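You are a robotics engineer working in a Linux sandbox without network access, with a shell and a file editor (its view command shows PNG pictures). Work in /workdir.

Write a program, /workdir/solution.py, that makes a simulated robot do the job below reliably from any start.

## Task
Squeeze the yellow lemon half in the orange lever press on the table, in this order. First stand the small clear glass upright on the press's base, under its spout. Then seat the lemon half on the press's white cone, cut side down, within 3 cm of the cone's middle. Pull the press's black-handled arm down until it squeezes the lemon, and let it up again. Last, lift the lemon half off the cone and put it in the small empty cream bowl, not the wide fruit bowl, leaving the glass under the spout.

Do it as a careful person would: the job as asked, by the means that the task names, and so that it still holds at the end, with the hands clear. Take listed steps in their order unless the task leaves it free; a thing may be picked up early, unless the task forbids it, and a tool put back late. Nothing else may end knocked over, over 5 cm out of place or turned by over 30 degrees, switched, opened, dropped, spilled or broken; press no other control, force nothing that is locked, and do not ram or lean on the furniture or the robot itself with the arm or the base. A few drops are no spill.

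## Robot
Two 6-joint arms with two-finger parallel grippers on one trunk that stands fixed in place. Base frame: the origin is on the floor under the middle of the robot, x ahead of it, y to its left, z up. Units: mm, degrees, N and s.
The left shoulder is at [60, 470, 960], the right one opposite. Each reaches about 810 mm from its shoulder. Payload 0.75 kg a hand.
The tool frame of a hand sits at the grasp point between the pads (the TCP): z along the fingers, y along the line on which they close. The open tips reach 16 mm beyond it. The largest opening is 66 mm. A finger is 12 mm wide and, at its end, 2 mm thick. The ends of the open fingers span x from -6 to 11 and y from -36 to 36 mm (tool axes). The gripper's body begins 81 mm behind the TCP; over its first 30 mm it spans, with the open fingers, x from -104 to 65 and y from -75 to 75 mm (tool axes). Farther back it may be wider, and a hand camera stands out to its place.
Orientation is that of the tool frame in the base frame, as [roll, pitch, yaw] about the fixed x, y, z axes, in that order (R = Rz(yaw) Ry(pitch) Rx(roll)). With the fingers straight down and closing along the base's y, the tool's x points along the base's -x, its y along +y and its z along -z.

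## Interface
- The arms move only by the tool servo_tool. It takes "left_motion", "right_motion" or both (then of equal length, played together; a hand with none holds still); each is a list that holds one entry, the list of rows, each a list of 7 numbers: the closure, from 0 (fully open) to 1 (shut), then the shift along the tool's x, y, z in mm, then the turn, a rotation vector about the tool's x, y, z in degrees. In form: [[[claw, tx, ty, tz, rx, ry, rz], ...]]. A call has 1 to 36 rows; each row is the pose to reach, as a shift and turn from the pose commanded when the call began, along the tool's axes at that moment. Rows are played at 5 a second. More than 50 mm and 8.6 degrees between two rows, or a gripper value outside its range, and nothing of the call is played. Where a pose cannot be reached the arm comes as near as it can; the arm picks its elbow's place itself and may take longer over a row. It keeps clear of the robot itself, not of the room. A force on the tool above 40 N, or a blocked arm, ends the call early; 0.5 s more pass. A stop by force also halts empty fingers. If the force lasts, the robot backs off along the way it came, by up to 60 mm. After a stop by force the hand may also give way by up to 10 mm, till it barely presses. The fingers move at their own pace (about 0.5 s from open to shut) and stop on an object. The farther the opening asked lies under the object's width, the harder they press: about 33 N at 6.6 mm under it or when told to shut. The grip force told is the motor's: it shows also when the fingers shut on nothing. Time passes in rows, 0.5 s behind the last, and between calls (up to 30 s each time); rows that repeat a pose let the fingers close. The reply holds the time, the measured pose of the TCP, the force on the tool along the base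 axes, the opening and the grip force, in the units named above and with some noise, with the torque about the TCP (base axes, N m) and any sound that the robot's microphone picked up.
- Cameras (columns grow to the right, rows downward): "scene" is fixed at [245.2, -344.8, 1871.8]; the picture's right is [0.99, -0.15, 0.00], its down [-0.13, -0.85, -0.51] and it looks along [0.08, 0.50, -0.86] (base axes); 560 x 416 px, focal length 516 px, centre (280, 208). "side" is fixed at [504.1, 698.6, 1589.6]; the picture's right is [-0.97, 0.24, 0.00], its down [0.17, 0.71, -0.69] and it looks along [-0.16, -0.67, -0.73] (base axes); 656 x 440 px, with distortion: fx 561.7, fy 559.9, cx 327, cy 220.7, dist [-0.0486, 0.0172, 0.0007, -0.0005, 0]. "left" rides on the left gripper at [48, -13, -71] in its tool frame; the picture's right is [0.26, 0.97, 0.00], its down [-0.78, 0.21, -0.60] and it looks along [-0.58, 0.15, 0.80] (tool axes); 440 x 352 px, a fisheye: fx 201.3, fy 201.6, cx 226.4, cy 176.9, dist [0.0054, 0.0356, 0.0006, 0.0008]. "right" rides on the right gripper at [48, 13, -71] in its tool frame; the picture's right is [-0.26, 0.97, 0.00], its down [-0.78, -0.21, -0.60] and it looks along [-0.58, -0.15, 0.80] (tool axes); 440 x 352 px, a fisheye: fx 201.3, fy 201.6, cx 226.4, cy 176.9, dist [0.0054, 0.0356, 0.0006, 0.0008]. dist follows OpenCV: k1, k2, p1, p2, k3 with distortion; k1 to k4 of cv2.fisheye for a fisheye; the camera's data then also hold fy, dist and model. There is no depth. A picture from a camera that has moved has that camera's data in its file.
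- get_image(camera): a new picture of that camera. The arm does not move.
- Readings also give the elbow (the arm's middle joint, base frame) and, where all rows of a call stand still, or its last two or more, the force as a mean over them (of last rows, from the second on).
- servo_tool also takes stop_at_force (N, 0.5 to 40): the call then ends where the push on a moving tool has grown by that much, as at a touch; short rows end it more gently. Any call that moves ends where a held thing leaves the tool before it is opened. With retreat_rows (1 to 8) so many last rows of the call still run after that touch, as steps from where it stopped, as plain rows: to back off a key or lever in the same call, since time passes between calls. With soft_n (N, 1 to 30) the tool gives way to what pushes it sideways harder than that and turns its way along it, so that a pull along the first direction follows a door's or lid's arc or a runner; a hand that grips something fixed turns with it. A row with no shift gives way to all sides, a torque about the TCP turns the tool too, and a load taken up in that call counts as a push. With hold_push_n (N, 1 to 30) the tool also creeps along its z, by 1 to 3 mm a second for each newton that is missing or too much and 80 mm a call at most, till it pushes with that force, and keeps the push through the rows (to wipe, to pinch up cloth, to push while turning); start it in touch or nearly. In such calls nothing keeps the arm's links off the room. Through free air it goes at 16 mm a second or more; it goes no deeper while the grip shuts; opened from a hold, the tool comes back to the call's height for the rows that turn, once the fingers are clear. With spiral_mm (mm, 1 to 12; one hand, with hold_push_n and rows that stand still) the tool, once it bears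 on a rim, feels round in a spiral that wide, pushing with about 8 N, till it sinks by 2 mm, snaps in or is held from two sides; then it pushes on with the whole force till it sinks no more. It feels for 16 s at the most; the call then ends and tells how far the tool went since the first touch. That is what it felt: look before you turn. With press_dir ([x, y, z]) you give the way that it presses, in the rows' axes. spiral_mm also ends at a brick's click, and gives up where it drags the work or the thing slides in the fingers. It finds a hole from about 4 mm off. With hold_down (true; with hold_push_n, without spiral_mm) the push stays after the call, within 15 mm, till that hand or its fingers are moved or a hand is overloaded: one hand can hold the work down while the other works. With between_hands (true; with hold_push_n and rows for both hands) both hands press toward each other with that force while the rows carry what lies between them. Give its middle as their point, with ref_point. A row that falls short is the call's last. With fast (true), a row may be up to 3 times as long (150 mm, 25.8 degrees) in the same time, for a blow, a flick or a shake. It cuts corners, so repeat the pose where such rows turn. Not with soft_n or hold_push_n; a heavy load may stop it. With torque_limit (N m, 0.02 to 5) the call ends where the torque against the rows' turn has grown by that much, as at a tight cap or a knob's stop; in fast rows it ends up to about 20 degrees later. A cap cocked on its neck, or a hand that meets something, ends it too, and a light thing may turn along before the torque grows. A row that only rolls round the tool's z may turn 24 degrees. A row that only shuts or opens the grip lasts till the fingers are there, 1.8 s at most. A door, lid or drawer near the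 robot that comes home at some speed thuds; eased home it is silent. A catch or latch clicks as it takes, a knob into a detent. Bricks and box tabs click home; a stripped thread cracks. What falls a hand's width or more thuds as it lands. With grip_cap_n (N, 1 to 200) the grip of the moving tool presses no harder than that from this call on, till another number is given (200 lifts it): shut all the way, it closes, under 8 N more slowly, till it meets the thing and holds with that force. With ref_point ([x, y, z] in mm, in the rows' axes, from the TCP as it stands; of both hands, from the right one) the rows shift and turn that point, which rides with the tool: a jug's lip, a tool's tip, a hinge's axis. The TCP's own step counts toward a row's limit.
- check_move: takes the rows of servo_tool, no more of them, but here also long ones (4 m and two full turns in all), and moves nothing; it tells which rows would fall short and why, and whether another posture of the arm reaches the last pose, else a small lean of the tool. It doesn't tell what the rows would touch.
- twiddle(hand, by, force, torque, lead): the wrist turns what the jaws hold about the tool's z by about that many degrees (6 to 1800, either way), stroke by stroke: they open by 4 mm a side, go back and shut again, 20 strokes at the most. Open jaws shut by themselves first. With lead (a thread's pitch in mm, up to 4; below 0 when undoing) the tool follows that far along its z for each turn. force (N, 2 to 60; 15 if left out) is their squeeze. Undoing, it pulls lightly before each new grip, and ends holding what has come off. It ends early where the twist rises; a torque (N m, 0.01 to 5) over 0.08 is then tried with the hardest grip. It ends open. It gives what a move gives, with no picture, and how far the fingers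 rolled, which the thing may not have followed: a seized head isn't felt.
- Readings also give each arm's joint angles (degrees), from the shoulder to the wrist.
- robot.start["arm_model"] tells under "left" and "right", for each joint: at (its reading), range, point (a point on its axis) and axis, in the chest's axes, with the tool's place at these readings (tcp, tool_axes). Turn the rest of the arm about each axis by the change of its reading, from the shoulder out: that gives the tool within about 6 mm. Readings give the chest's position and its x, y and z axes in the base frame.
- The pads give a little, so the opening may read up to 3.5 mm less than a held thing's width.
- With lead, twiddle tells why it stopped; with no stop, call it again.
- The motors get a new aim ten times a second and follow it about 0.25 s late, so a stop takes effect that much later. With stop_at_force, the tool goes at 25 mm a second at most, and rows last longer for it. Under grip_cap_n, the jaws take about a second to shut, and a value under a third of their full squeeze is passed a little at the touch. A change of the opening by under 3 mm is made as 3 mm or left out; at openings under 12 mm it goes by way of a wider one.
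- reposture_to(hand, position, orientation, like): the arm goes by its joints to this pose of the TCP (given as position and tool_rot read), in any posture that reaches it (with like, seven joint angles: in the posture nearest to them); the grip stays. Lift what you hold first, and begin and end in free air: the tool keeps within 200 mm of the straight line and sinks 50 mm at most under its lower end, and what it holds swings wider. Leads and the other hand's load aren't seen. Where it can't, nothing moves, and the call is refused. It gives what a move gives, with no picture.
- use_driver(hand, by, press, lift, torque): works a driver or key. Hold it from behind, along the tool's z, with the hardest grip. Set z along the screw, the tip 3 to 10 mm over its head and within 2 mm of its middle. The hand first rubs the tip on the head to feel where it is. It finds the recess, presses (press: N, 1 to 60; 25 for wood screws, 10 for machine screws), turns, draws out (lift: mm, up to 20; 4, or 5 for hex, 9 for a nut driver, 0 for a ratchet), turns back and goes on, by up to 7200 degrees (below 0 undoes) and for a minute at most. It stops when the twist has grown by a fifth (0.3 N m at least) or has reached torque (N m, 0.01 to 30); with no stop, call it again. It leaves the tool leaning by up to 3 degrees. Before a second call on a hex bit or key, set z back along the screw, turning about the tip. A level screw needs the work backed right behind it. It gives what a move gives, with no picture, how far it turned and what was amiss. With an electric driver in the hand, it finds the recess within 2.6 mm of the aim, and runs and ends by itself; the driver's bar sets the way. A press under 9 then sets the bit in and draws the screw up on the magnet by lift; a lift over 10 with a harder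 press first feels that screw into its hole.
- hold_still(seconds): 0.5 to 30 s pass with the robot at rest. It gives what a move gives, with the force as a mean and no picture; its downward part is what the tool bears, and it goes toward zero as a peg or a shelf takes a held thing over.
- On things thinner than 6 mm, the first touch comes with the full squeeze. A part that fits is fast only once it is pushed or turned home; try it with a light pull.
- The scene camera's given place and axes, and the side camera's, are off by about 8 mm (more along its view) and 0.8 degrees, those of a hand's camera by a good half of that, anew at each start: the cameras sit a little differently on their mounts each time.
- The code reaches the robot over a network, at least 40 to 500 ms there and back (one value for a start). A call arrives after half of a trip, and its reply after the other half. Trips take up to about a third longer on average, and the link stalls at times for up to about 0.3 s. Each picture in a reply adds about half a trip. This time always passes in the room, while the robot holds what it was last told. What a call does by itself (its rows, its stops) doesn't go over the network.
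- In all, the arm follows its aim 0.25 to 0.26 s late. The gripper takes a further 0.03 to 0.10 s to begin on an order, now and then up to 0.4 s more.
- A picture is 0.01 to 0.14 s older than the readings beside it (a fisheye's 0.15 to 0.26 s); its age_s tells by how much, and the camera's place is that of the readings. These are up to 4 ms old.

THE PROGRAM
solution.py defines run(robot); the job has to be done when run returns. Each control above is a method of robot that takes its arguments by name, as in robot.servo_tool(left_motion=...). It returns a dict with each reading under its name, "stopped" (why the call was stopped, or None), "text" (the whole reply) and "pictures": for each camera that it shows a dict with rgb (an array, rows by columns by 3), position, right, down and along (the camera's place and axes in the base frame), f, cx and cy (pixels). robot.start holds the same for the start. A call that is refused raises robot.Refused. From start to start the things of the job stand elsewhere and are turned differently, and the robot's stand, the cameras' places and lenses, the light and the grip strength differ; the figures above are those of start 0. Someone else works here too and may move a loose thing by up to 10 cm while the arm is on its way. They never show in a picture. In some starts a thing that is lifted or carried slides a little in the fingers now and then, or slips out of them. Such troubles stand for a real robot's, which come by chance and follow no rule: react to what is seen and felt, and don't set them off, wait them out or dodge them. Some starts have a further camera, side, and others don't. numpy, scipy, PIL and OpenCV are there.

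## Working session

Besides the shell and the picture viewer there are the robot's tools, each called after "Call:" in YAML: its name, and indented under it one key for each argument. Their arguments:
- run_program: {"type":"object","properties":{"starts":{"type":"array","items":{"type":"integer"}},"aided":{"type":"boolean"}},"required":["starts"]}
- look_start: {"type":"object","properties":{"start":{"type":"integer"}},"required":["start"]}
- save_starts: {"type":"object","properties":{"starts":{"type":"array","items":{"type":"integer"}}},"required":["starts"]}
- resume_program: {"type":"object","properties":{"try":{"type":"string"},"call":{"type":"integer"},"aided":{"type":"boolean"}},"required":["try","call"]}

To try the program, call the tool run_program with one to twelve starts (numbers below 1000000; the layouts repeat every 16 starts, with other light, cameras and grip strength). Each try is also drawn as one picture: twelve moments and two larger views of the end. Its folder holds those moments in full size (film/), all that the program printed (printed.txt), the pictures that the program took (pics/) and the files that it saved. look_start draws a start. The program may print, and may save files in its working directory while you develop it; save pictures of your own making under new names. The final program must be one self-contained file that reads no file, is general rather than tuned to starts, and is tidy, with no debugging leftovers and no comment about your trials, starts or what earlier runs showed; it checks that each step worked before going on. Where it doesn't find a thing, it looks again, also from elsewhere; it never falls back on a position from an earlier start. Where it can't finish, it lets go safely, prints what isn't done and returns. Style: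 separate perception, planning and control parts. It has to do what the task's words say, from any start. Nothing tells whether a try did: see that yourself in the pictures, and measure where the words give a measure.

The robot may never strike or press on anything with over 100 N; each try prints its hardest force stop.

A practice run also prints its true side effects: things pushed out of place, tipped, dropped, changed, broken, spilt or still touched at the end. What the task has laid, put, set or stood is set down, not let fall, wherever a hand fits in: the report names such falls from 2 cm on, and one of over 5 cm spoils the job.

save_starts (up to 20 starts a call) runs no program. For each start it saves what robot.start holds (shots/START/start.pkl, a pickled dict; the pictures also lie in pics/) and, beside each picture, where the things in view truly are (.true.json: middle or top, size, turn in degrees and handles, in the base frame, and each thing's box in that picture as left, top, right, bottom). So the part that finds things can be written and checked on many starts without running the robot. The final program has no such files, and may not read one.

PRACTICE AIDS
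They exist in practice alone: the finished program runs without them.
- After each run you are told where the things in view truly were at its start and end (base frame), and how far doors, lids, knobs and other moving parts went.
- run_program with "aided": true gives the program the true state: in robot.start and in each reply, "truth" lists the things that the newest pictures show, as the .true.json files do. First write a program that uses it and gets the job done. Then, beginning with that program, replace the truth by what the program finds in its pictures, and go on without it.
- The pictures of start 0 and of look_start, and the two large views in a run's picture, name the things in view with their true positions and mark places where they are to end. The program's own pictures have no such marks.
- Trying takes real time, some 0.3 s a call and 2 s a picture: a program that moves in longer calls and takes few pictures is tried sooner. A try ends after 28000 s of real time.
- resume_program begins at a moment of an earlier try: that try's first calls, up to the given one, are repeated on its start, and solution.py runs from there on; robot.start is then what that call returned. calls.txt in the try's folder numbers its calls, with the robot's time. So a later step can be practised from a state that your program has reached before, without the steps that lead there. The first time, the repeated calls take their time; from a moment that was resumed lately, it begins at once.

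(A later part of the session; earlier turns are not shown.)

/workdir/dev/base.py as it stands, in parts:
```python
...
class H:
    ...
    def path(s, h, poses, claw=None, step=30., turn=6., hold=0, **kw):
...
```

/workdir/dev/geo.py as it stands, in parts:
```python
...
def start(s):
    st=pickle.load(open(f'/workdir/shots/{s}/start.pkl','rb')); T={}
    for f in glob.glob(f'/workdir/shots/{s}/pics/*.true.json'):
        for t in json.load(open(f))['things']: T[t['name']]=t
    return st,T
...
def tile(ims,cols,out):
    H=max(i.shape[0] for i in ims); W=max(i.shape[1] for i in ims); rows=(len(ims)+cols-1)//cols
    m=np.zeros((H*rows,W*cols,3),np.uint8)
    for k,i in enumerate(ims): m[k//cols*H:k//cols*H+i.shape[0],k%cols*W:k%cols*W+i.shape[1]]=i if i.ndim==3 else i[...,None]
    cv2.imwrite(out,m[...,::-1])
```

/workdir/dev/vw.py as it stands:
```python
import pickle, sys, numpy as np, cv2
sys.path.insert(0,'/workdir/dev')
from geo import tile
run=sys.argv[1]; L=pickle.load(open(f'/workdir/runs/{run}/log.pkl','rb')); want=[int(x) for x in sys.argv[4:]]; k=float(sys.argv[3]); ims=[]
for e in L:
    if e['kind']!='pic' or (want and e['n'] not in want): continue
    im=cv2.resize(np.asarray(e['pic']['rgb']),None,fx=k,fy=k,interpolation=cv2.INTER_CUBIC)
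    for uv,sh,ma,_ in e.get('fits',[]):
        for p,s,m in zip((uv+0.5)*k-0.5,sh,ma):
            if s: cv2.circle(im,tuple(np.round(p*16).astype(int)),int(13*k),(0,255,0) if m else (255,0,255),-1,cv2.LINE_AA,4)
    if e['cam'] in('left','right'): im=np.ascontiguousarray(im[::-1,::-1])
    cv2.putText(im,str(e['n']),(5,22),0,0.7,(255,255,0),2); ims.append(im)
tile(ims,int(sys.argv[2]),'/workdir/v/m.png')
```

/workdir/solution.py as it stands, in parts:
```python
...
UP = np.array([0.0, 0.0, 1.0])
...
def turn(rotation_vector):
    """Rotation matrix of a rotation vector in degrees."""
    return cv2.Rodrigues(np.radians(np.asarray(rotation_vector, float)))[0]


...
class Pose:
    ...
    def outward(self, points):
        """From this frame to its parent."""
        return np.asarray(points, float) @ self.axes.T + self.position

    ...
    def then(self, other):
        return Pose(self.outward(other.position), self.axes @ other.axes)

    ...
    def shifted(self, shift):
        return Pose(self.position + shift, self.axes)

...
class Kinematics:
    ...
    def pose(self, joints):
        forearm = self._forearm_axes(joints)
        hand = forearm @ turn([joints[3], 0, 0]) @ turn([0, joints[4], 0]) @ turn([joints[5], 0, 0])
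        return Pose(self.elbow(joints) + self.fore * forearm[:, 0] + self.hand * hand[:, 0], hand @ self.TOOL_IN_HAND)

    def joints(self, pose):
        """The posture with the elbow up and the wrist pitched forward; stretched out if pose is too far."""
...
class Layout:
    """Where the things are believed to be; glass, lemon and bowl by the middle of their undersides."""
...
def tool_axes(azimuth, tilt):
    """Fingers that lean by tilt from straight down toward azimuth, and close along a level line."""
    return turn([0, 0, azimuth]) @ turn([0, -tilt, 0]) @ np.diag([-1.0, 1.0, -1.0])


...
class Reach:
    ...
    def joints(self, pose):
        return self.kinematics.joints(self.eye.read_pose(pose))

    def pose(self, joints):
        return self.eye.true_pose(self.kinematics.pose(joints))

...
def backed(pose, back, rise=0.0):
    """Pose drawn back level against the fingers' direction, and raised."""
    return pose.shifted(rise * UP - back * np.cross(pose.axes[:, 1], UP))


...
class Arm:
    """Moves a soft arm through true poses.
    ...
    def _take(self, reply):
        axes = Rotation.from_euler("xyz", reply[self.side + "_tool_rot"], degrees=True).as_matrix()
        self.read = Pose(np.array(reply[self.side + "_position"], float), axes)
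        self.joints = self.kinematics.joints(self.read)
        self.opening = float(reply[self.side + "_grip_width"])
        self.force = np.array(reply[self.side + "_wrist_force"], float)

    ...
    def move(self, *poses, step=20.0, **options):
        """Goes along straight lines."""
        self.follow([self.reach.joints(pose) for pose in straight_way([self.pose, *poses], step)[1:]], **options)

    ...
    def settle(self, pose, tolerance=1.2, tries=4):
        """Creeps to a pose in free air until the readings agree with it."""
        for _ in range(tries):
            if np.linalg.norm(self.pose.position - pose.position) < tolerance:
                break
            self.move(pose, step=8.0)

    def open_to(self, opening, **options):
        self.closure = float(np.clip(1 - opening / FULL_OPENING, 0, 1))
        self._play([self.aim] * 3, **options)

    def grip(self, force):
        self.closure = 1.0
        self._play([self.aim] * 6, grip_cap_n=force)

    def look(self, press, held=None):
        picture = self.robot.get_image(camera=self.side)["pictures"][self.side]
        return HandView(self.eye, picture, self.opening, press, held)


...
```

View /workdir/v/m.png

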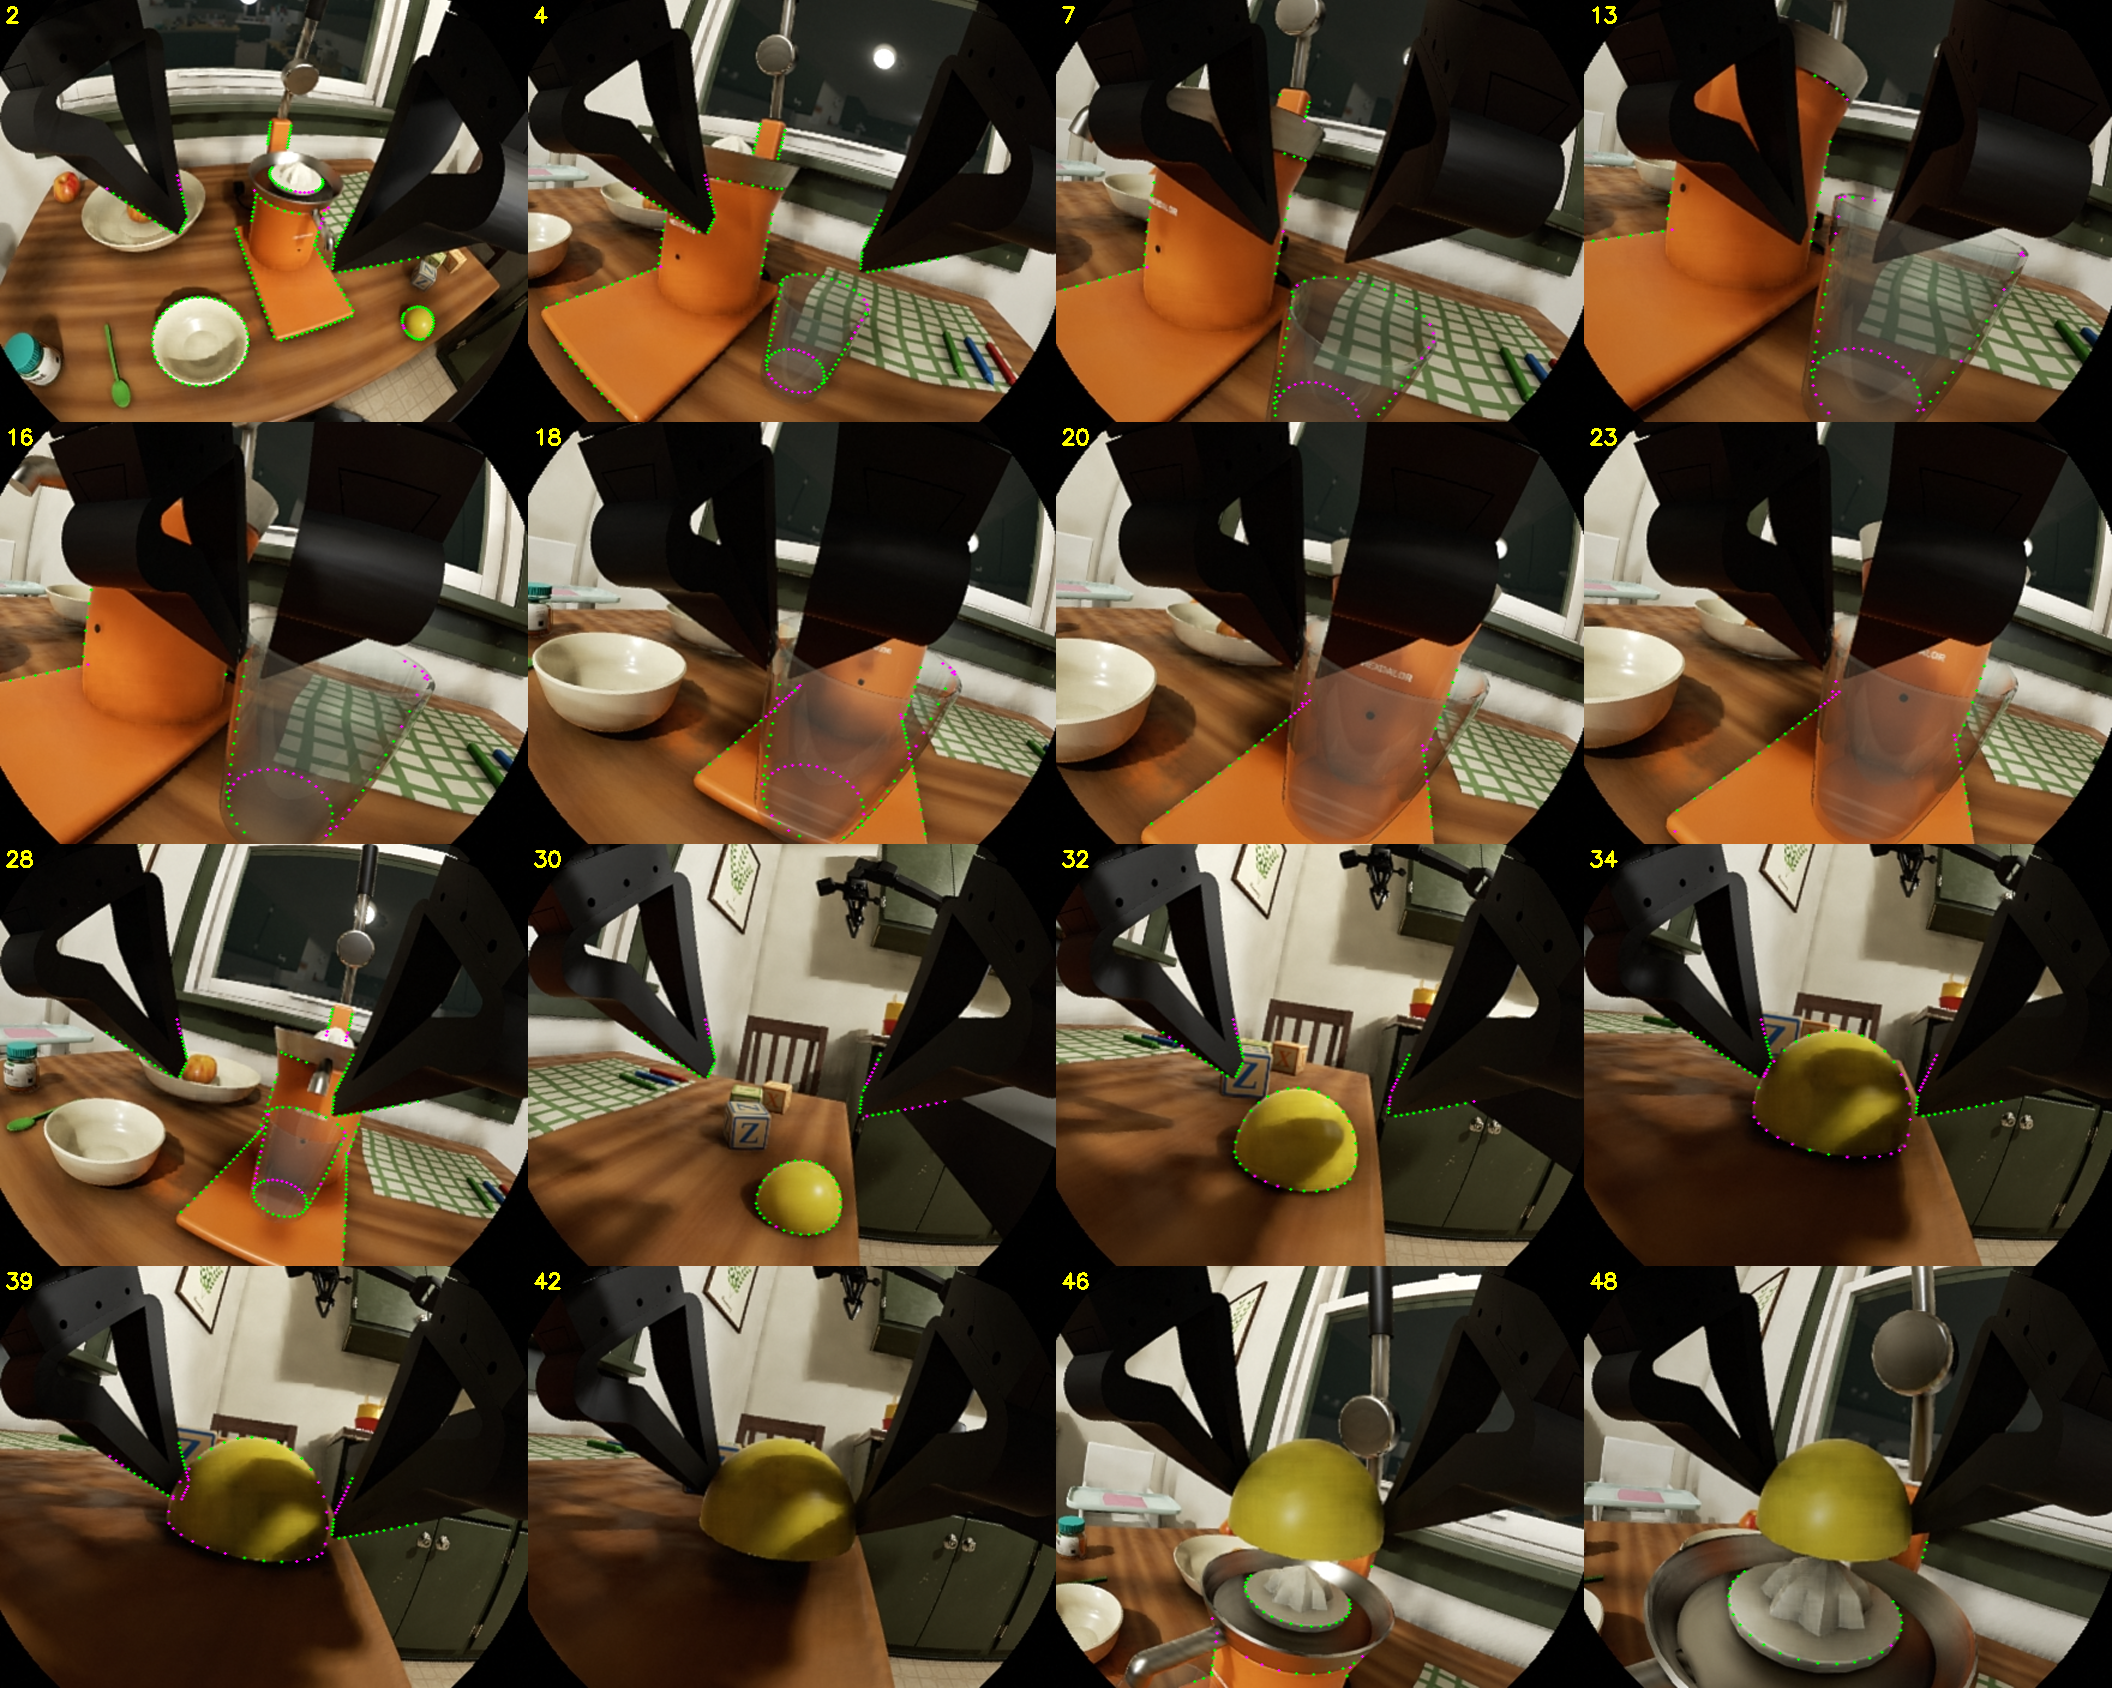

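```bash
cd /workdir; python3 dev/vw.py 005_start1 3 1.5 51 53 55 58 61 63 66 72 80; ls runs/005_start1 runs/005_start1/film; sed -n 50,60p runs/005_start1/calls.txt | cut -c1-200
```

```text
runs/005_start1:
calls.txt
film
film.png
log.pkl
pics
printed.txt
solution.py

runs/005_start1/film:
00_0s.png
01_26s.png
02_46s.png
03_59s.png
04_83s.png
05_106s.png
06_132s.png
07_150s.png
08_157s.png
09_161s.png
10_171s.png
11_179s.png
50 110.8 s servo_tool
51 111.3 s get_image
52 113.5 s servo_tool
53 114.0 s get_image
54 116.7 s servo_tool
55 117.2 s get_image
56 119.4 s servo_tool
57 122.7 s servo_tool
58 123.2 s get_image
59 132.0 s servo_tool
60 136.0 s servo_tool
```

View /workdir/v/m.png

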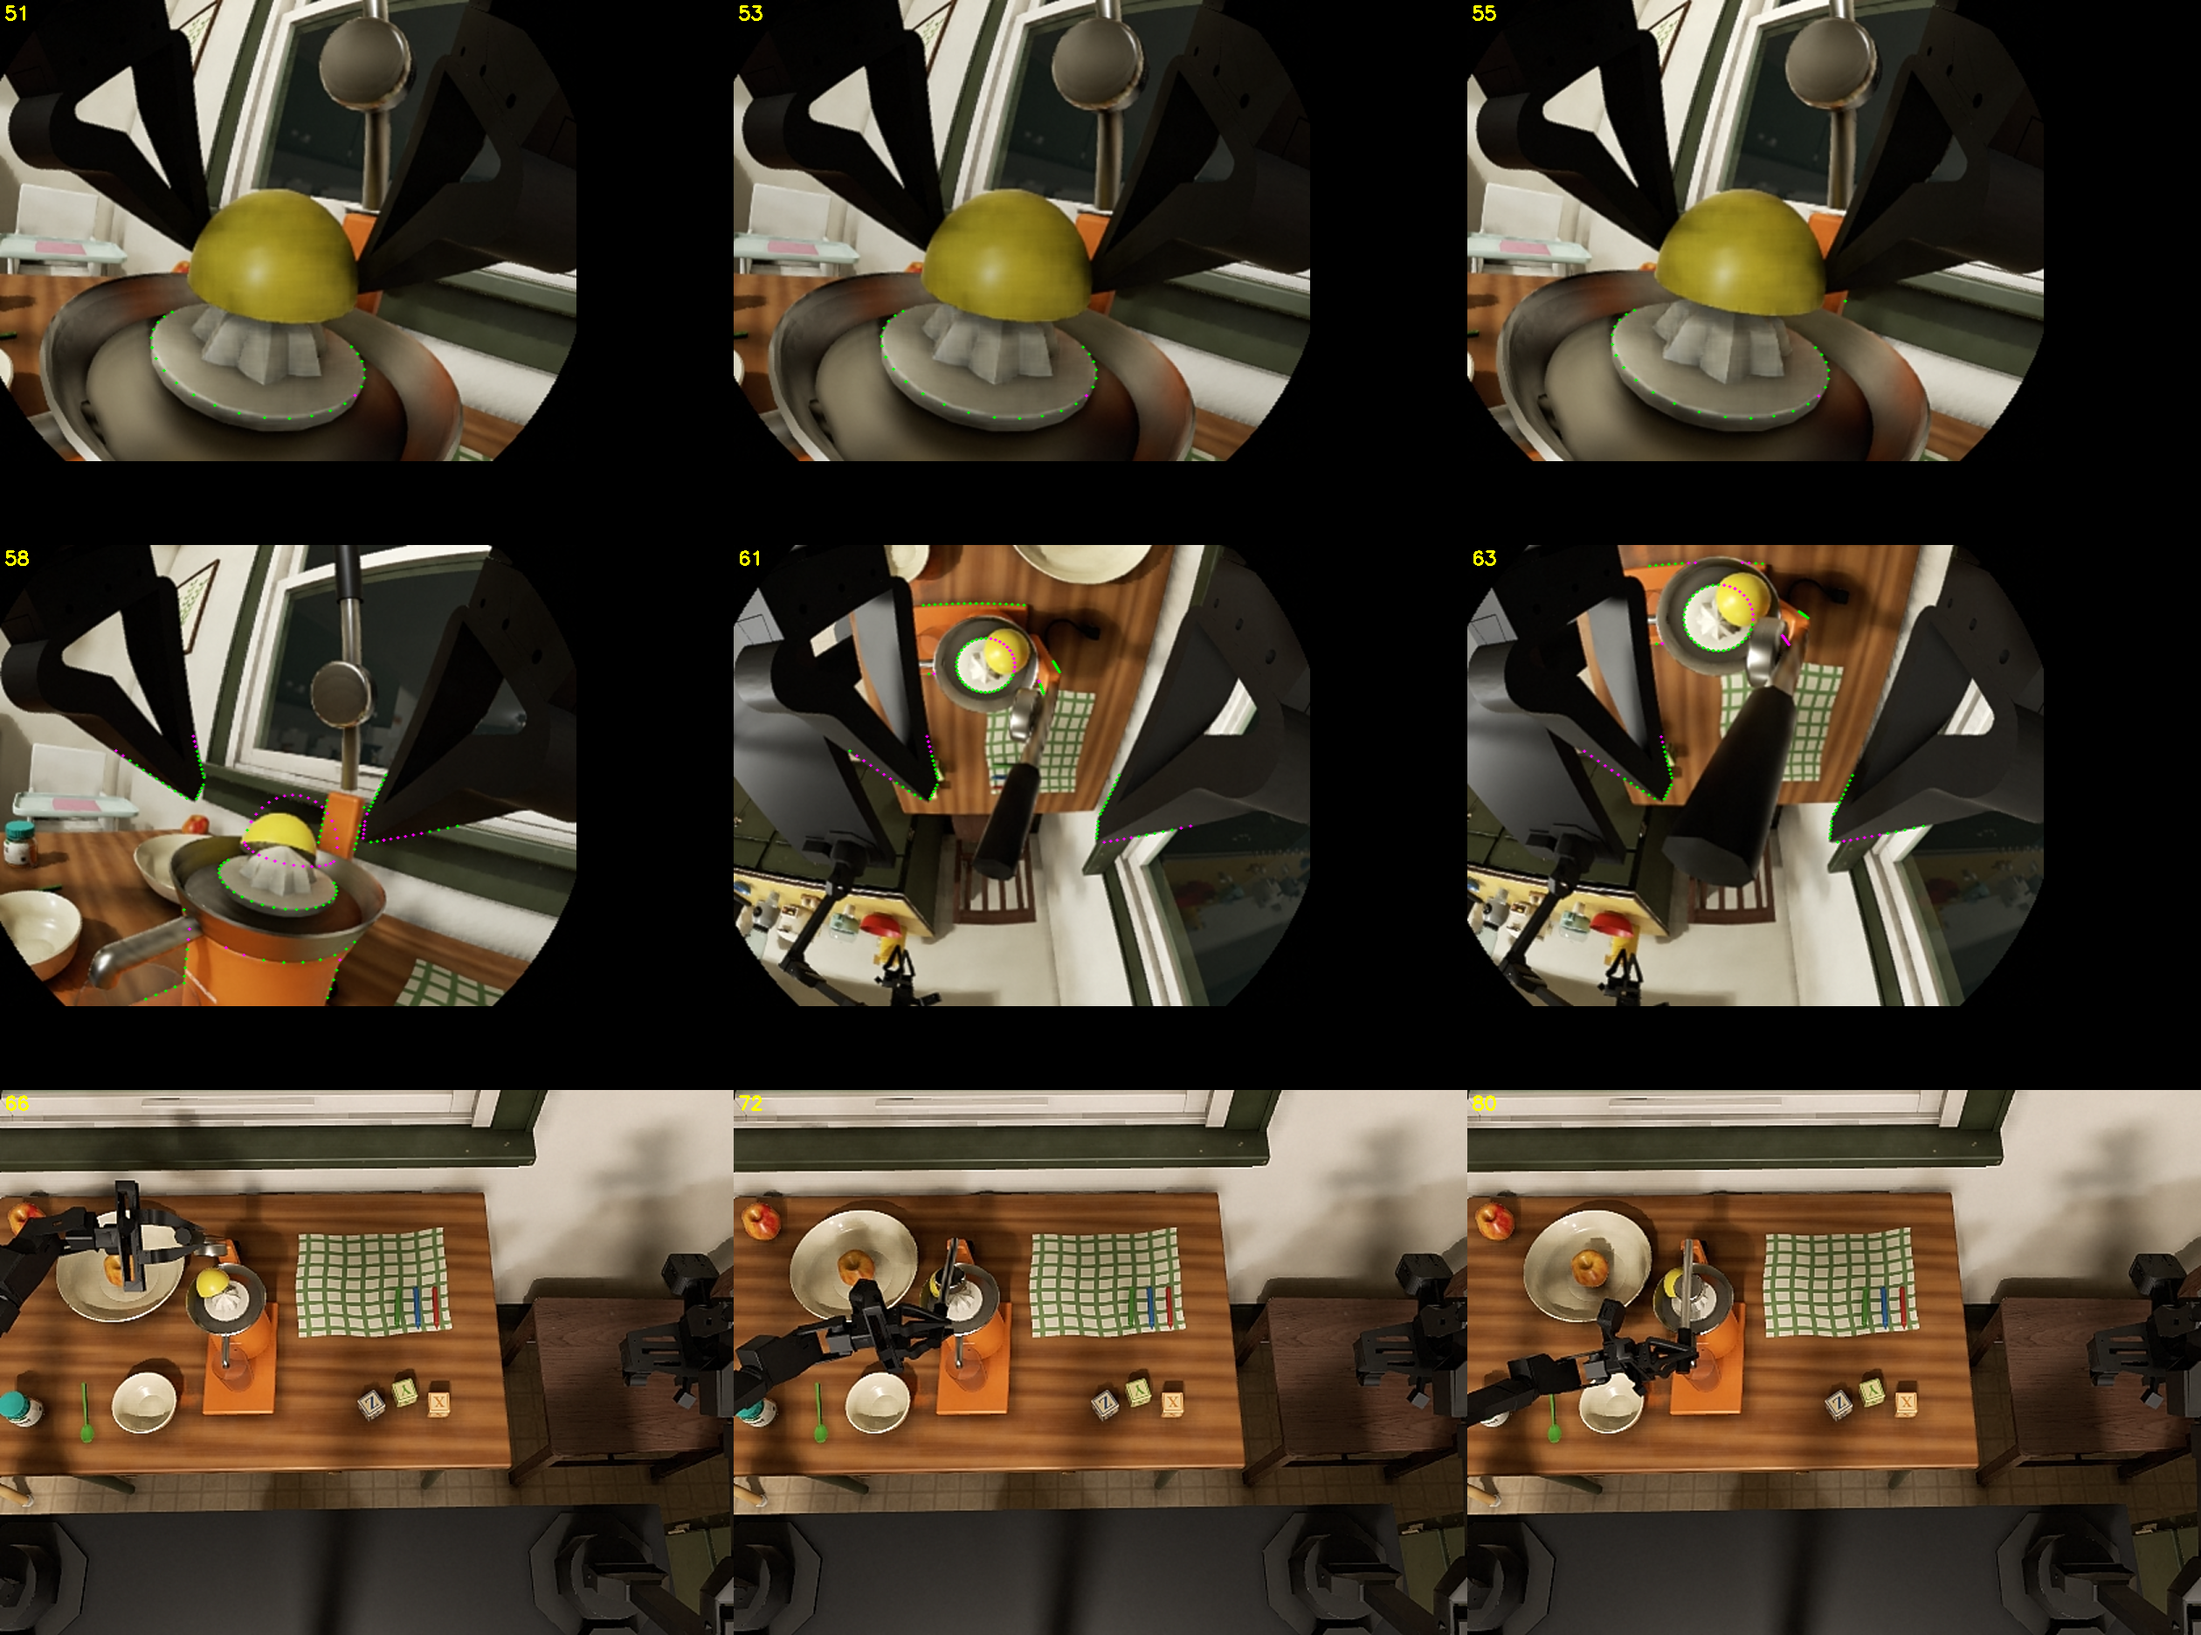

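```bash
cd /workdir; python3 - <<'E'
import pickle,cv2,numpy as np,sys
sys.path.insert(0,'dev')
from geo import tile
L={e['n']:e for e in pickle.load(open('runs/005_start1/log.pkl','rb'))}
a=L[58]['pic']['rgb'][::-1,::-1][170:290,120:280]; b=L[48]['pic']['rgb'][::-1,::-1][210:330,170:330]
f=lambda x:(255*(cv2.resize(x,None,fx=6,fy=6,interpolation=cv2.INTER_CUBIC)/255.)**0.6).astype(np.uint8)
tile([f(a),f(b)],2,'v/m.png')
for n in (50,52,54,55,56): print(n,L[n]['truth'].get('lemon half') if 'truth' in L[n] else L[n]['read']['text'][:50], L[n].get('truth',{}).get('reamer cone'))
E
cat runs/005_start3/printed.txt | head -34 | cut -c1-170
```

```text
50 clock: 110.8
left_position: [539.0, 149.1, 956.4]
 None
52 clock: 113.5
left_position: [539.7, 148.8, 955.9]
 None
54 clock: 116.7
left_position: [540.3, 148.5, 954.9]
 None
55 {'name': 'lemon half', 'centre': [542.0, 151.0, 950.0], 'size': [62.0, 62.0, 36.0], 'yaw': 110.0, 'tilt': 3, 'foot_top_z': [931.0, 969.0]} {'name': 'reamer cone', 'centre': [540.0, 150.0, 913.0], 'moves': 'slides', 'axis': [0.0, 0.0, -1.0], 'now': 1.0, 'shut_open': [0.0, 4.0]}
56 clock: 119.4
left_position: [539.3, 147.6, 948.0]
 None
layout [549.5 130.  745. ] [423.   1. 745.] [276.  28. 745.] [368.  318.5 745. ]
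  #1 t=5.2 l rows=13 p=[361.4, 262.5, 1032.3] F=[1.8, 0.3, 7.5] w=66.1 gf=0.1  
  #2 view press=True 103/113 bias=[-9.9 10.5 -3.9  0.4  2.4  2.5] mount=[-5.9  1.7  7.4] tool=[ 351.6  273.1 1028.1]
     locate glass_outline 10/10 shift=[ 2.8  4.5 -0.1] -> None
     locate lemon_outline 33/34 shift=[ 9.  -3.9  0. ] -> [285.   24.1 745. ]
     locate bowl_outline 44/44 shift=[-1.8  1.7 -1.1] -> [366.3 320.2 745. ]
glass plan 0.6235893917806015 46 [-2.9 31.8 82. ] 30.0
  #3 t=23.8 l rows=21 p=[353.9, -18.7, 902.9] F=[-7.0, 26.9, 0.2] w=66.1 gf=0.1  
  #4 view press=True 57/59 bias=[-0.7 14.1 -0.4  0.8  0.   4. ] mount=[-5.9  1.7  7.4] tool=[352.9  -5.1 902.4]
     locate glass_outline 47/71 shift=[ 5.3  6.1 -1. ] -> [428.3   7.1 745. ]
  #5 t=26.6 l rows=3 p=[353.8, -18.9, 902.8] F=[-2.5, 9.2, 1.9] w=30.1 gf=0.0  
  #6 t=28.5 l rows=5 p=[400.0, 16.3, 861.8] F=[9.8, -25.6, -5.0] w=30.1 gf=0.1  
  #7 view press=True 40/43 bias=[ 3.  16.1 -0.2  0.6 -0.1  4.1] mount=[-5.9  1.7  7.4] tool=[402.8  32.  861.1]
     locate glass_outline 7/50 shift=[-1.8  1.2 -0.6] -> None
  #8 t=31.4 l rows=5 p=[408.8, 16.1, 837.5] F=[0.6, -2.6, 4.8] w=30.1 gf=0.1  
goal [409.9  33.2 827. ] [411.8  32.2 837.3]
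  #9 t=32.9 l rows=3 p=[406.2, 15.5, 828.7] F=[-2.1, 7.6, 3.3] w=30.1 gf=0.0  
  #10 t=34.1 l rows=2 p=[407.1, 19.5, 825.4] F=[1.6, -5.5, 2.9] w=30.1 gf=0.0  
  #11 t=35.4 l rows=2 p=[405.8, 17.1, 826.6] F=[-4.8, 10.4, 2.2] w=30.1 gf=0.1  
  #12 t=36.7 l rows=2 p=[407.1, 15.6, 829.4] F=[-9.5, 22.8, 2.7] w=30.1 gf=0.2  
  #13 view press=True 31/33 bias=[ 3.5 16.6  0.2  0.4 -0.4  4.2] mount=[-5.9  1.7  7.4] tool=[410.3  31.8 829. ]
     locate glass_outline 3/54 shift=[-0.2 -0.1 -0.3] -> None
   TRUTH juice glass {'centre': [433.0, -75.0, 790.0], 'tilt': 0, 'foot_top_z': [745.0, 835.0]}
  #14 t=40.0 l rows=6 p=[407.4, 15.3, 829.5] F=[-6.8, 15.7, 3.6] w=0.0 gf=19.8  
  #15 t=42.1 l rows=5 p=[407.3, 16.9, 842.9] F=[0.0, 1.3, -7.3] w=0.0 gf=19.8  
  #16 view press=True 31/31 bias=[ 3.2 16.8 -0.1  0.4 -0.1  4.2] mount=[-5.9  1.7  7.4] tool=[410.1  33.1 842.8]
     locate glass_outline 2/48 shift=[0.1 0.7 0. ] -> None
   TRUTH juice glass {'centre': [433.0, -75.0, 790.0], 'tilt': 0, 'foot_top_z': [745.0, 835.0]}
  #17 t=46.8 l rows=14 p=[365.6, 142.8, 851.8] F=[3.4, -12.9, -3.8] w=0.0 gf=19.3  
  #18 view press=True 46/47 bias=[ 0.6 15.4  3.1  1.2 -0.6  4.4] mount=[-5.9  1.7  7.4] tool=[365.6 158.1 854.4]
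     locate glass_outline 1/47 shift=[ 0.1 -0.1  0. ] -> None
   TRUTH juice glass {'centre': [433.0, -75.0, 790.0], 'tilt': 0, 'foot_top_z': [745.0, 835.0]}
  #19 t=50.0 l rows=7 p=[414.2, 140.1, 862.0] F=[-5.2, 7.7, 1.3] w=0.0 gf=19.6  
  #20 view press=True 39/43 bias=[ 2.7 15.9  1.8  1.3 -0.6  4.5] mount=[-5.9  1.7  7.4] tool=[416.7 155.3 863.4]
```

View /workdir/v/m.png

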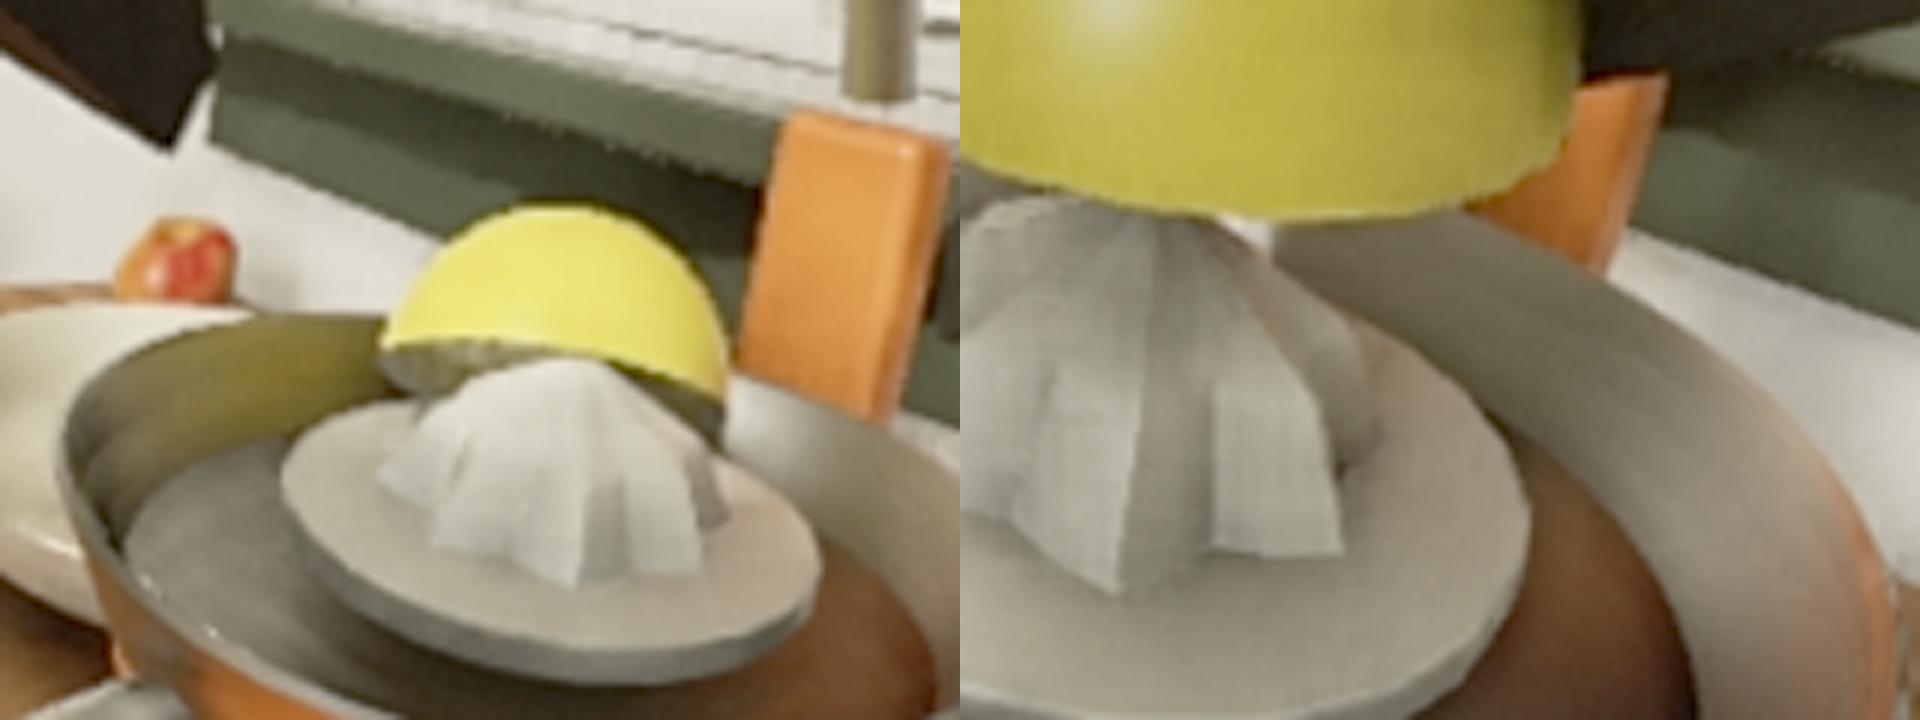

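```bash
cd /workdir; cat > dev/res.py <<'E'
import pickle
def restore(robot, run, call, s, side='left'):
    st = pickle.load(open(f'/workdir/shots/{s}/start.pkl', 'rb')); now = robot.start
    L = [e for e in pickle.load(open(f'/workdir/runs/{run}/log.pkl', 'rb')) if e['n'] <= call]
    robot.start = st; arm = Arm(robot, side)
    for e in L:
        if e['kind'] == 'move':
            row = e['args'][side + '_motion'][0][-1]; arm.aim = arm.aim.then(Pose(np.array(row[1:4]), turn(row[4:]))); arm.closure = row[0]
            q = arm.joints; arm._take(e['read']); arm.sense = np.where(abs(arm.joints - q) > 0.1, np.sign(arm.joints - q), arm.sense)
        elif 'state' in e: S = e['state']
    arm.trim = arm.kinematics.joints(arm.aim) - arm.joints - arm.sense * arm.HALF_PLAY
    arm.eye.bias = S['bias'].copy(); arm.eye.mount_shifts = S['shifts']; arm.eye.fixed_at = Pose(*S['fixed'])
    return arm, Layout(Pose(*S['press']))
E
cat > dev/x2.py <<'E'
def run(robot):
    arm, lay = restore(robot, '005_start1', 50, 1)
    def tr(tag):
        arm.look(lay.press, (np.array([0., 0, 8]), 34)); t = robot.truth['lemon half']
        print('   TRUTH', tag, {k: t[k] for k in ('centre', 'tilt', 'yaw', 'foot_top_z')}, robot.truth['reamer cone']['now']); return t
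    tr('start'); base = arm.pose; fwd = np.cross(base.axes[:, 1], UP); left = base.axes[:, 1]
    for off in (None, -3 * fwd, 3 * left, -6 * fwd, 6 * left):
        if off is not None:
            arm.grip(20); t = tr('regrip')
            arm.move(arm.pose.shifted(8 * UP), step=4); t = tr('lifted')
            goal = arm.pose.shifted(np.array([540, 150, 956.]) + off - t['centre']); arm.settle(goal)
            arm.move(goal.shifted(-6 * UP), step=2, touching=True); tr('down')
        arm.open_to(61); arm.open_to(66); tr('open'); robot.hold_still(seconds=2); t = tr('later')
        if t['tilt'] > 15: break
    arm.move(backed(base, 30, 30), step=10); arm.open_to(0); arm.look(lay.press); tr('away')
    tip = np.array([7., 0, 16]); axes = tool_axes(0, 52)
    for r in (0, 5, 10, 15, 22, 30, 37):
        z = np.interp(r, [0, 40], [0, -16])
        at = lambda h: Pose(lay.cone + [0, -r, z + h] - axes @ tip, axes)
        arm.move(at(10), step=8); arm.settle(at(6), tries=2)
        arm.move(at(-12), step=3, touching=True); print('PROBE', r, arm.pose.outward(tip) - lay.cone)
        arm.move(arm.pose.shifted(10 * UP), step=8)
E
cat src/*.py dev/res.py dev/x2.py dev/dbg.py > solution.py; python3 -c "import solution"
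```

```text
(no output)
```

Call:
resume_program:
  try: "005_start1"
  call: 50
  aided: true

```text
start 1: the program ran to its end; ended at 181 s after 41 calls; force stops 0; side effects: none; picture: runs/006_start1/film.png
truly, at the start (base frame, mm): juice glass middle [481.0, 16.0, 790.0], turned -41.0 degrees; juice spout stand top [423.0, 150.0, 760.0], turned -90.0 degrees; lemon half middle [307.0, -32.0, 763.0], turned -4.0 degrees; citrus press middle [501.0, 150.0, 858.0], turned -90.0 degrees; citrus press arm middle [578.0, 150.0, 1098.0], turned to -0.0 degrees (shut 0.0, open 78.0); dessert bowl middle [385.0, 321.0, 771.0], turned -103.0 degrees; carrot baby food jar lid middle [380.0, 560.0, 808.0], turned -90.0 degrees; carrot baby food jar middle [380.0, 560.0, 778.0], turned -90.0 degrees; toddler spoon middle [380.0, 450.0, 748.0], turned 102.0 degrees
truly, at the end (base frame, mm): juice glass middle [441.0, 151.0, 806.0], turned -28.0 degrees; juice spout stand top [423.0, 150.0, 760.0], turned -90.0 degrees; lemon half middle [576.0, 176.0, 929.0], turned 107.0 degrees; citrus press middle [501.0, 150.0, 858.0], turned -90.0 degrees; citrus press arm middle [578.0, 150.0, 1098.0], turned to -0.0 degrees (shut 0.0, open 78.0); dessert bowl middle [385.0, 321.0, 771.0], turned -103.0 degrees; reamer cone middle [540.0, 150.0, 914.0], slid to -0.0 (shut 0.0, open 4.0); citrus press cord middle [661.0, 159.0, 760.0]; citrus press plug middle [740.0, 180.0, 759.0], turned -91.0 degrees; letter block middle [380.0, -110.0, 765.0], turned 124.0 degrees; place mat middle [660.0, -119.0, 746.0], its own corners [[793.0, -277.0, 746.0], [778.0, 41.0, 746.0], [535.0, 36.0, 746.0], [550.0, -282.0, 746.0]], 100% lying open; crayon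 middle [601.0, -169.0, 752.0], turned 87.0 degrees; apple middle [676.0, 400.0, 784.0], turned 90.0 degrees; letter block middle [405.0, -175.0, 765.0], turned 107.0 degrees; fruit bowl middle [680.0, 400.0, 773.0], turned 90.0 degrees; crayon middle [600.0, -210.0, 752.0], turned 91.0 degrees
truly, parts that move: citrus press arm turns from 0 (shut) to 78 (open) degrees: -0 at the start, -0 to -0 on the way, -0 at the end; reamer cone slides from 0 (shut) to 4 (open) mm: -0 at the start, -0 to 0.7 on the way, -0 at the end
8 p=[539.3, 151.0, 951.7] F=[-0.5, -1.6, 10.2] w=0.0 gf=18.4  
PROBE 0 [ 4.2 -0.5 -0.4]
  #14 t=136.5 l rows=3 p=[540.7, 152.2, 955.2] F=[3.0, -5.1, -4.9] w=0.0 gf=18.8  
  #15 t=138.0 l rows=3 p=[535.5, 145.0, 959.4] F=[0.0, 1.5, -9.6] w=0.0 gf=18.6  
  #16 t=139.4 l rows=2 p=[535.3, 147.0, 956.1] F=[6.1, -8.1, 2.2] w=0.0 gf=18.8  
  #17 t=141.8 l rows=7 p=[535.1, 143.5, 950.7] F=[2.8, -2.8, 7.2] w=0.0 gf=18.9  
PROBE 5 [-0.1 -8.1 -1.4]
  #18 t=143.3 l rows=3 p=[534.0, 143.4, 959.9] F=[0.1, 0.6, -9.7] w=0.0 gf=18.5  
  #19 t=144.7 l rows=2 p=[536.1, 140.8, 968.0] F=[-11.5, 12.3, 0.3] w=0.0 gf=18.8  
  #20 t=146.3 l rows=3 p=[535.9, 142.0, 953.9] F=[1.8, -1.7, 6.4] w=0.0 gf=18.7  
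  #21 t=148.6 l rows=7 p=[535.0, 135.5, 945.0] F=[2.6, -4.5, 9.6] w=0.0 gf=18.7  
PROBE 10 [ -0.2 -15.9  -7.1]
  #22 t=150.2 l rows=3 p=[534.6, 134.4, 947.1] F=[-1.1, 1.8, -8.6] w=0.0 gf=18.9  
  #23 t=151.7 l rows=3 p=[536.7, 138.1, 954.4] F=[1.0, 0.1, -9.2] w=0.0 gf=19.0  
  #24 t=152.9 l rows=2 p=[534.7, 134.7, 953.5] F=[13.8, -14.0, -2.7] w=0.0 gf=19.2  
  #25 t=154.3 l rows=2 p=[535.9, 137.0, 953.3] F=[3.0, -4.0, 1.9] w=0.0 gf=18.3  
  #26 t=156.8 l rows=8 p=[535.2, 134.4, 944.5] F=[0.5, -2.1, 6.1] w=0.0 gf=19.1  
PROBE 15 [ -0.  -17.   -7.7]
  #27 t=158.3 l rows=3 p=[534.1, 133.4, 952.0] F=[-0.1, -0.6, -8.6] w=0.0 gf=18.7  
  #28 t=159.7 l rows=2 p=[536.1, 129.8, 960.8] F=[-10.2, 12.4, -2.0] w=0.0 gf=18.2  
  #29 t=161.2 l rows=3 p=[535.7, 128.8, 952.0] F=[0.7, -1.6, 5.3] w=0.0 gf=18.9  
  #30 t=162.5 l rows=2 p=[535.7, 129.7, 950.6] F=[2.5, -1.4, 4.5] w=0.0 gf=18.8  
  #31 t=165.1 l rows=8 p=[534.5, 126.7, 933.4] F=[2.6, -3.7, 7.4] w=0.0 gf=18.6  
PROBE 22 [ -1.  -24.7 -18.9]
  #32 t=166.6 l rows=3 p=[533.3, 126.1, 934.6] F=[0.0, 2.7, -8.8] w=0.0 gf=18.6  
  #33 t=168.3 l rows=4 p=[536.4, 121.9, 947.9] F=[-0.1, 0.9, -9.0] w=0.0 gf=18.7  
  #34 t=169.8 l rows=2 p=[535.1, 121.4, 946.8] F=[14.3, -15.2, -3.8] w=0.0 gf=18.2  
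  #35 t=172.3 l rows=8 p=[535.9, 120.8, 938.8] F=[1.0, -2.2, 6.1] w=0.0 gf=18.5  
PROBE 30 [  0.7 -30.6 -13.4]
  #36 t=173.8 l rows=3 p=[535.8, 121.0, 947.8] F=[1.1, -1.0, -8.2] w=0.0 gf=18.4  
  #37 t=175.1 l rows=2 p=[535.1, 114.7, 957.1] F=[-11.0, 14.7, 0.2] w=0.0 gf=18.7  
  #38 t=176.7 l rows=3 p=[535.2, 113.9, 942.7] F=[-0.9, 3.0, 3.3] w=0.0 gf=18.6  
  #39 t=179.0 l rows=7 p=[536.8, 113.3, 930.2] F=[1.9, -3.3, 6.4] w=0.0 gf=18.8  
PROBE 37 [  1.5 -38.  -22. ]
  #40 t=180.5 l rows=3 p=[536.6, 112.8, 933.3] F=[1.3, -1.1, -7.2] w=0.0 gf=18.9  
cpu 2.9
```

```bash
cd /workdir; head -22 runs/006_start1/printed.txt | cut -c1-170;  python3 dev/vw.py 006_start1 3 1.5
```

```text
  #1 view press=True 23/24 bias=[-14.9  11.3  -0.3  -3.3   1.3   0.2] mount=[-0.1 -0.  -1.5] tool=[523.9 159.8 955.1]
   TRUTH start {'centre': [539.0, 151.0, 951.0], 'tilt': 5, 'yaw': 111.0, 'foot_top_z': [930.0, 972.0]} -0.0
  #2 t=113.6 l rows=3 p=[539.0, 148.4, 955.6] F=[-0.8, -0.3, 3.0] w=61.2 gf=0.1  
  #3 t=115.3 l rows=3 p=[539.1, 148.6, 953.2] F=[4.4, -6.2, 4.2] w=66.0 gf=0.1  
  #4 view press=True 23/24 bias=[-14.8  11.1  -0.3  -3.3   1.2   0.2] mount=[-0.1 -0.  -1.5] tool=[523.9 159.1 951.8]
   TRUTH open {'centre': [575.0, 176.0, 929.0], 'tilt': 33, 'yaw': 107.0, 'foot_top_z': [891.0, 966.0]} -0.0
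  #5 view press=True 23/24 bias=[-15.2  11.1  -0.3  -3.3   1.3   0.2] mount=[-0.1 -0.  -1.5] tool=[523.5 159.1 950.7]
   TRUTH later {'centre': [575.0, 176.0, 929.0], 'tilt': 33, 'yaw': 107.0, 'foot_top_z': [891.0, 966.0]} -0.0
  #6 t=122.4 l rows=6 p=[511.5, 130.9, 976.1] F=[1.0, 0.5, -8.0] w=66.0 gf=0.1  
  #7 t=125.5 l rows=3 p=[511.1, 130.2, 977.4] F=[0.2, 0.2, -8.1] w=0.0 gf=18.3  
  #8 view press=True 38/38 bias=[-15.   11.3  -0.1  -3.2   1.1   0.6] mount=[-0.1 -0.  -1.5] tool=[495.6 140.8 977.1]
  #9 view press=True 29/30 bias=[-15.1  11.1   0.1  -3.2   1.1   0.6] mount=[-0.1 -0.  -1.5] tool=[495.6 140.5 977.8]
   TRUTH away {'centre': [575.0, 176.0, 929.0], 'tilt': 33, 'yaw': 107.0, 'foot_top_z': [891.0, 966.0]} -0.0
  #10 t=129.8 l rows=7 p=[535.6, 151.0, 965.7] F=[13.8, -14.7, -3.4] w=0.0 gf=18.6  
  #11 t=131.1 l rows=2 p=[535.3, 152.8, 963.8] F=[3.0, -5.3, 4.4] w=0.0 gf=19.0  
  #12 t=132.5 l rows=2 p=[534.0, 149.9, 960.8] F=[-10.0, 13.0, 0.8] w=0.0 gf=18.5  
  #13 t=135.0 l rows=8 p=[539.3, 151.0, 951.7] F=[-0.5, -1.6, 10.2] w=0.0 gf=18.4  
PROBE 0 [ 4.2 -0.5 -0.4]
  #14 t=136.5 l rows=3 p=[540.7, 152.2, 955.2] F=[3.0, -5.1, -4.9] w=0.0 gf=18.8  
  #15 t=138.0 l rows=3 p=[535.5, 145.0, 959.4] F=[0.0, 1.5, -9.6] w=0.0 gf=18.6  
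  #16 t=139.4 l rows=2 p=[535.3, 147.0, 956.1] F=[6.1, -8.1, 2.2] w=0.0 gf=18.8  
  #17 t=141.8 l rows=7 p=[535.1, 143.5, 950.7] F=[2.8, -2.8, 7.2] w=0.0 gf=18.9  
```

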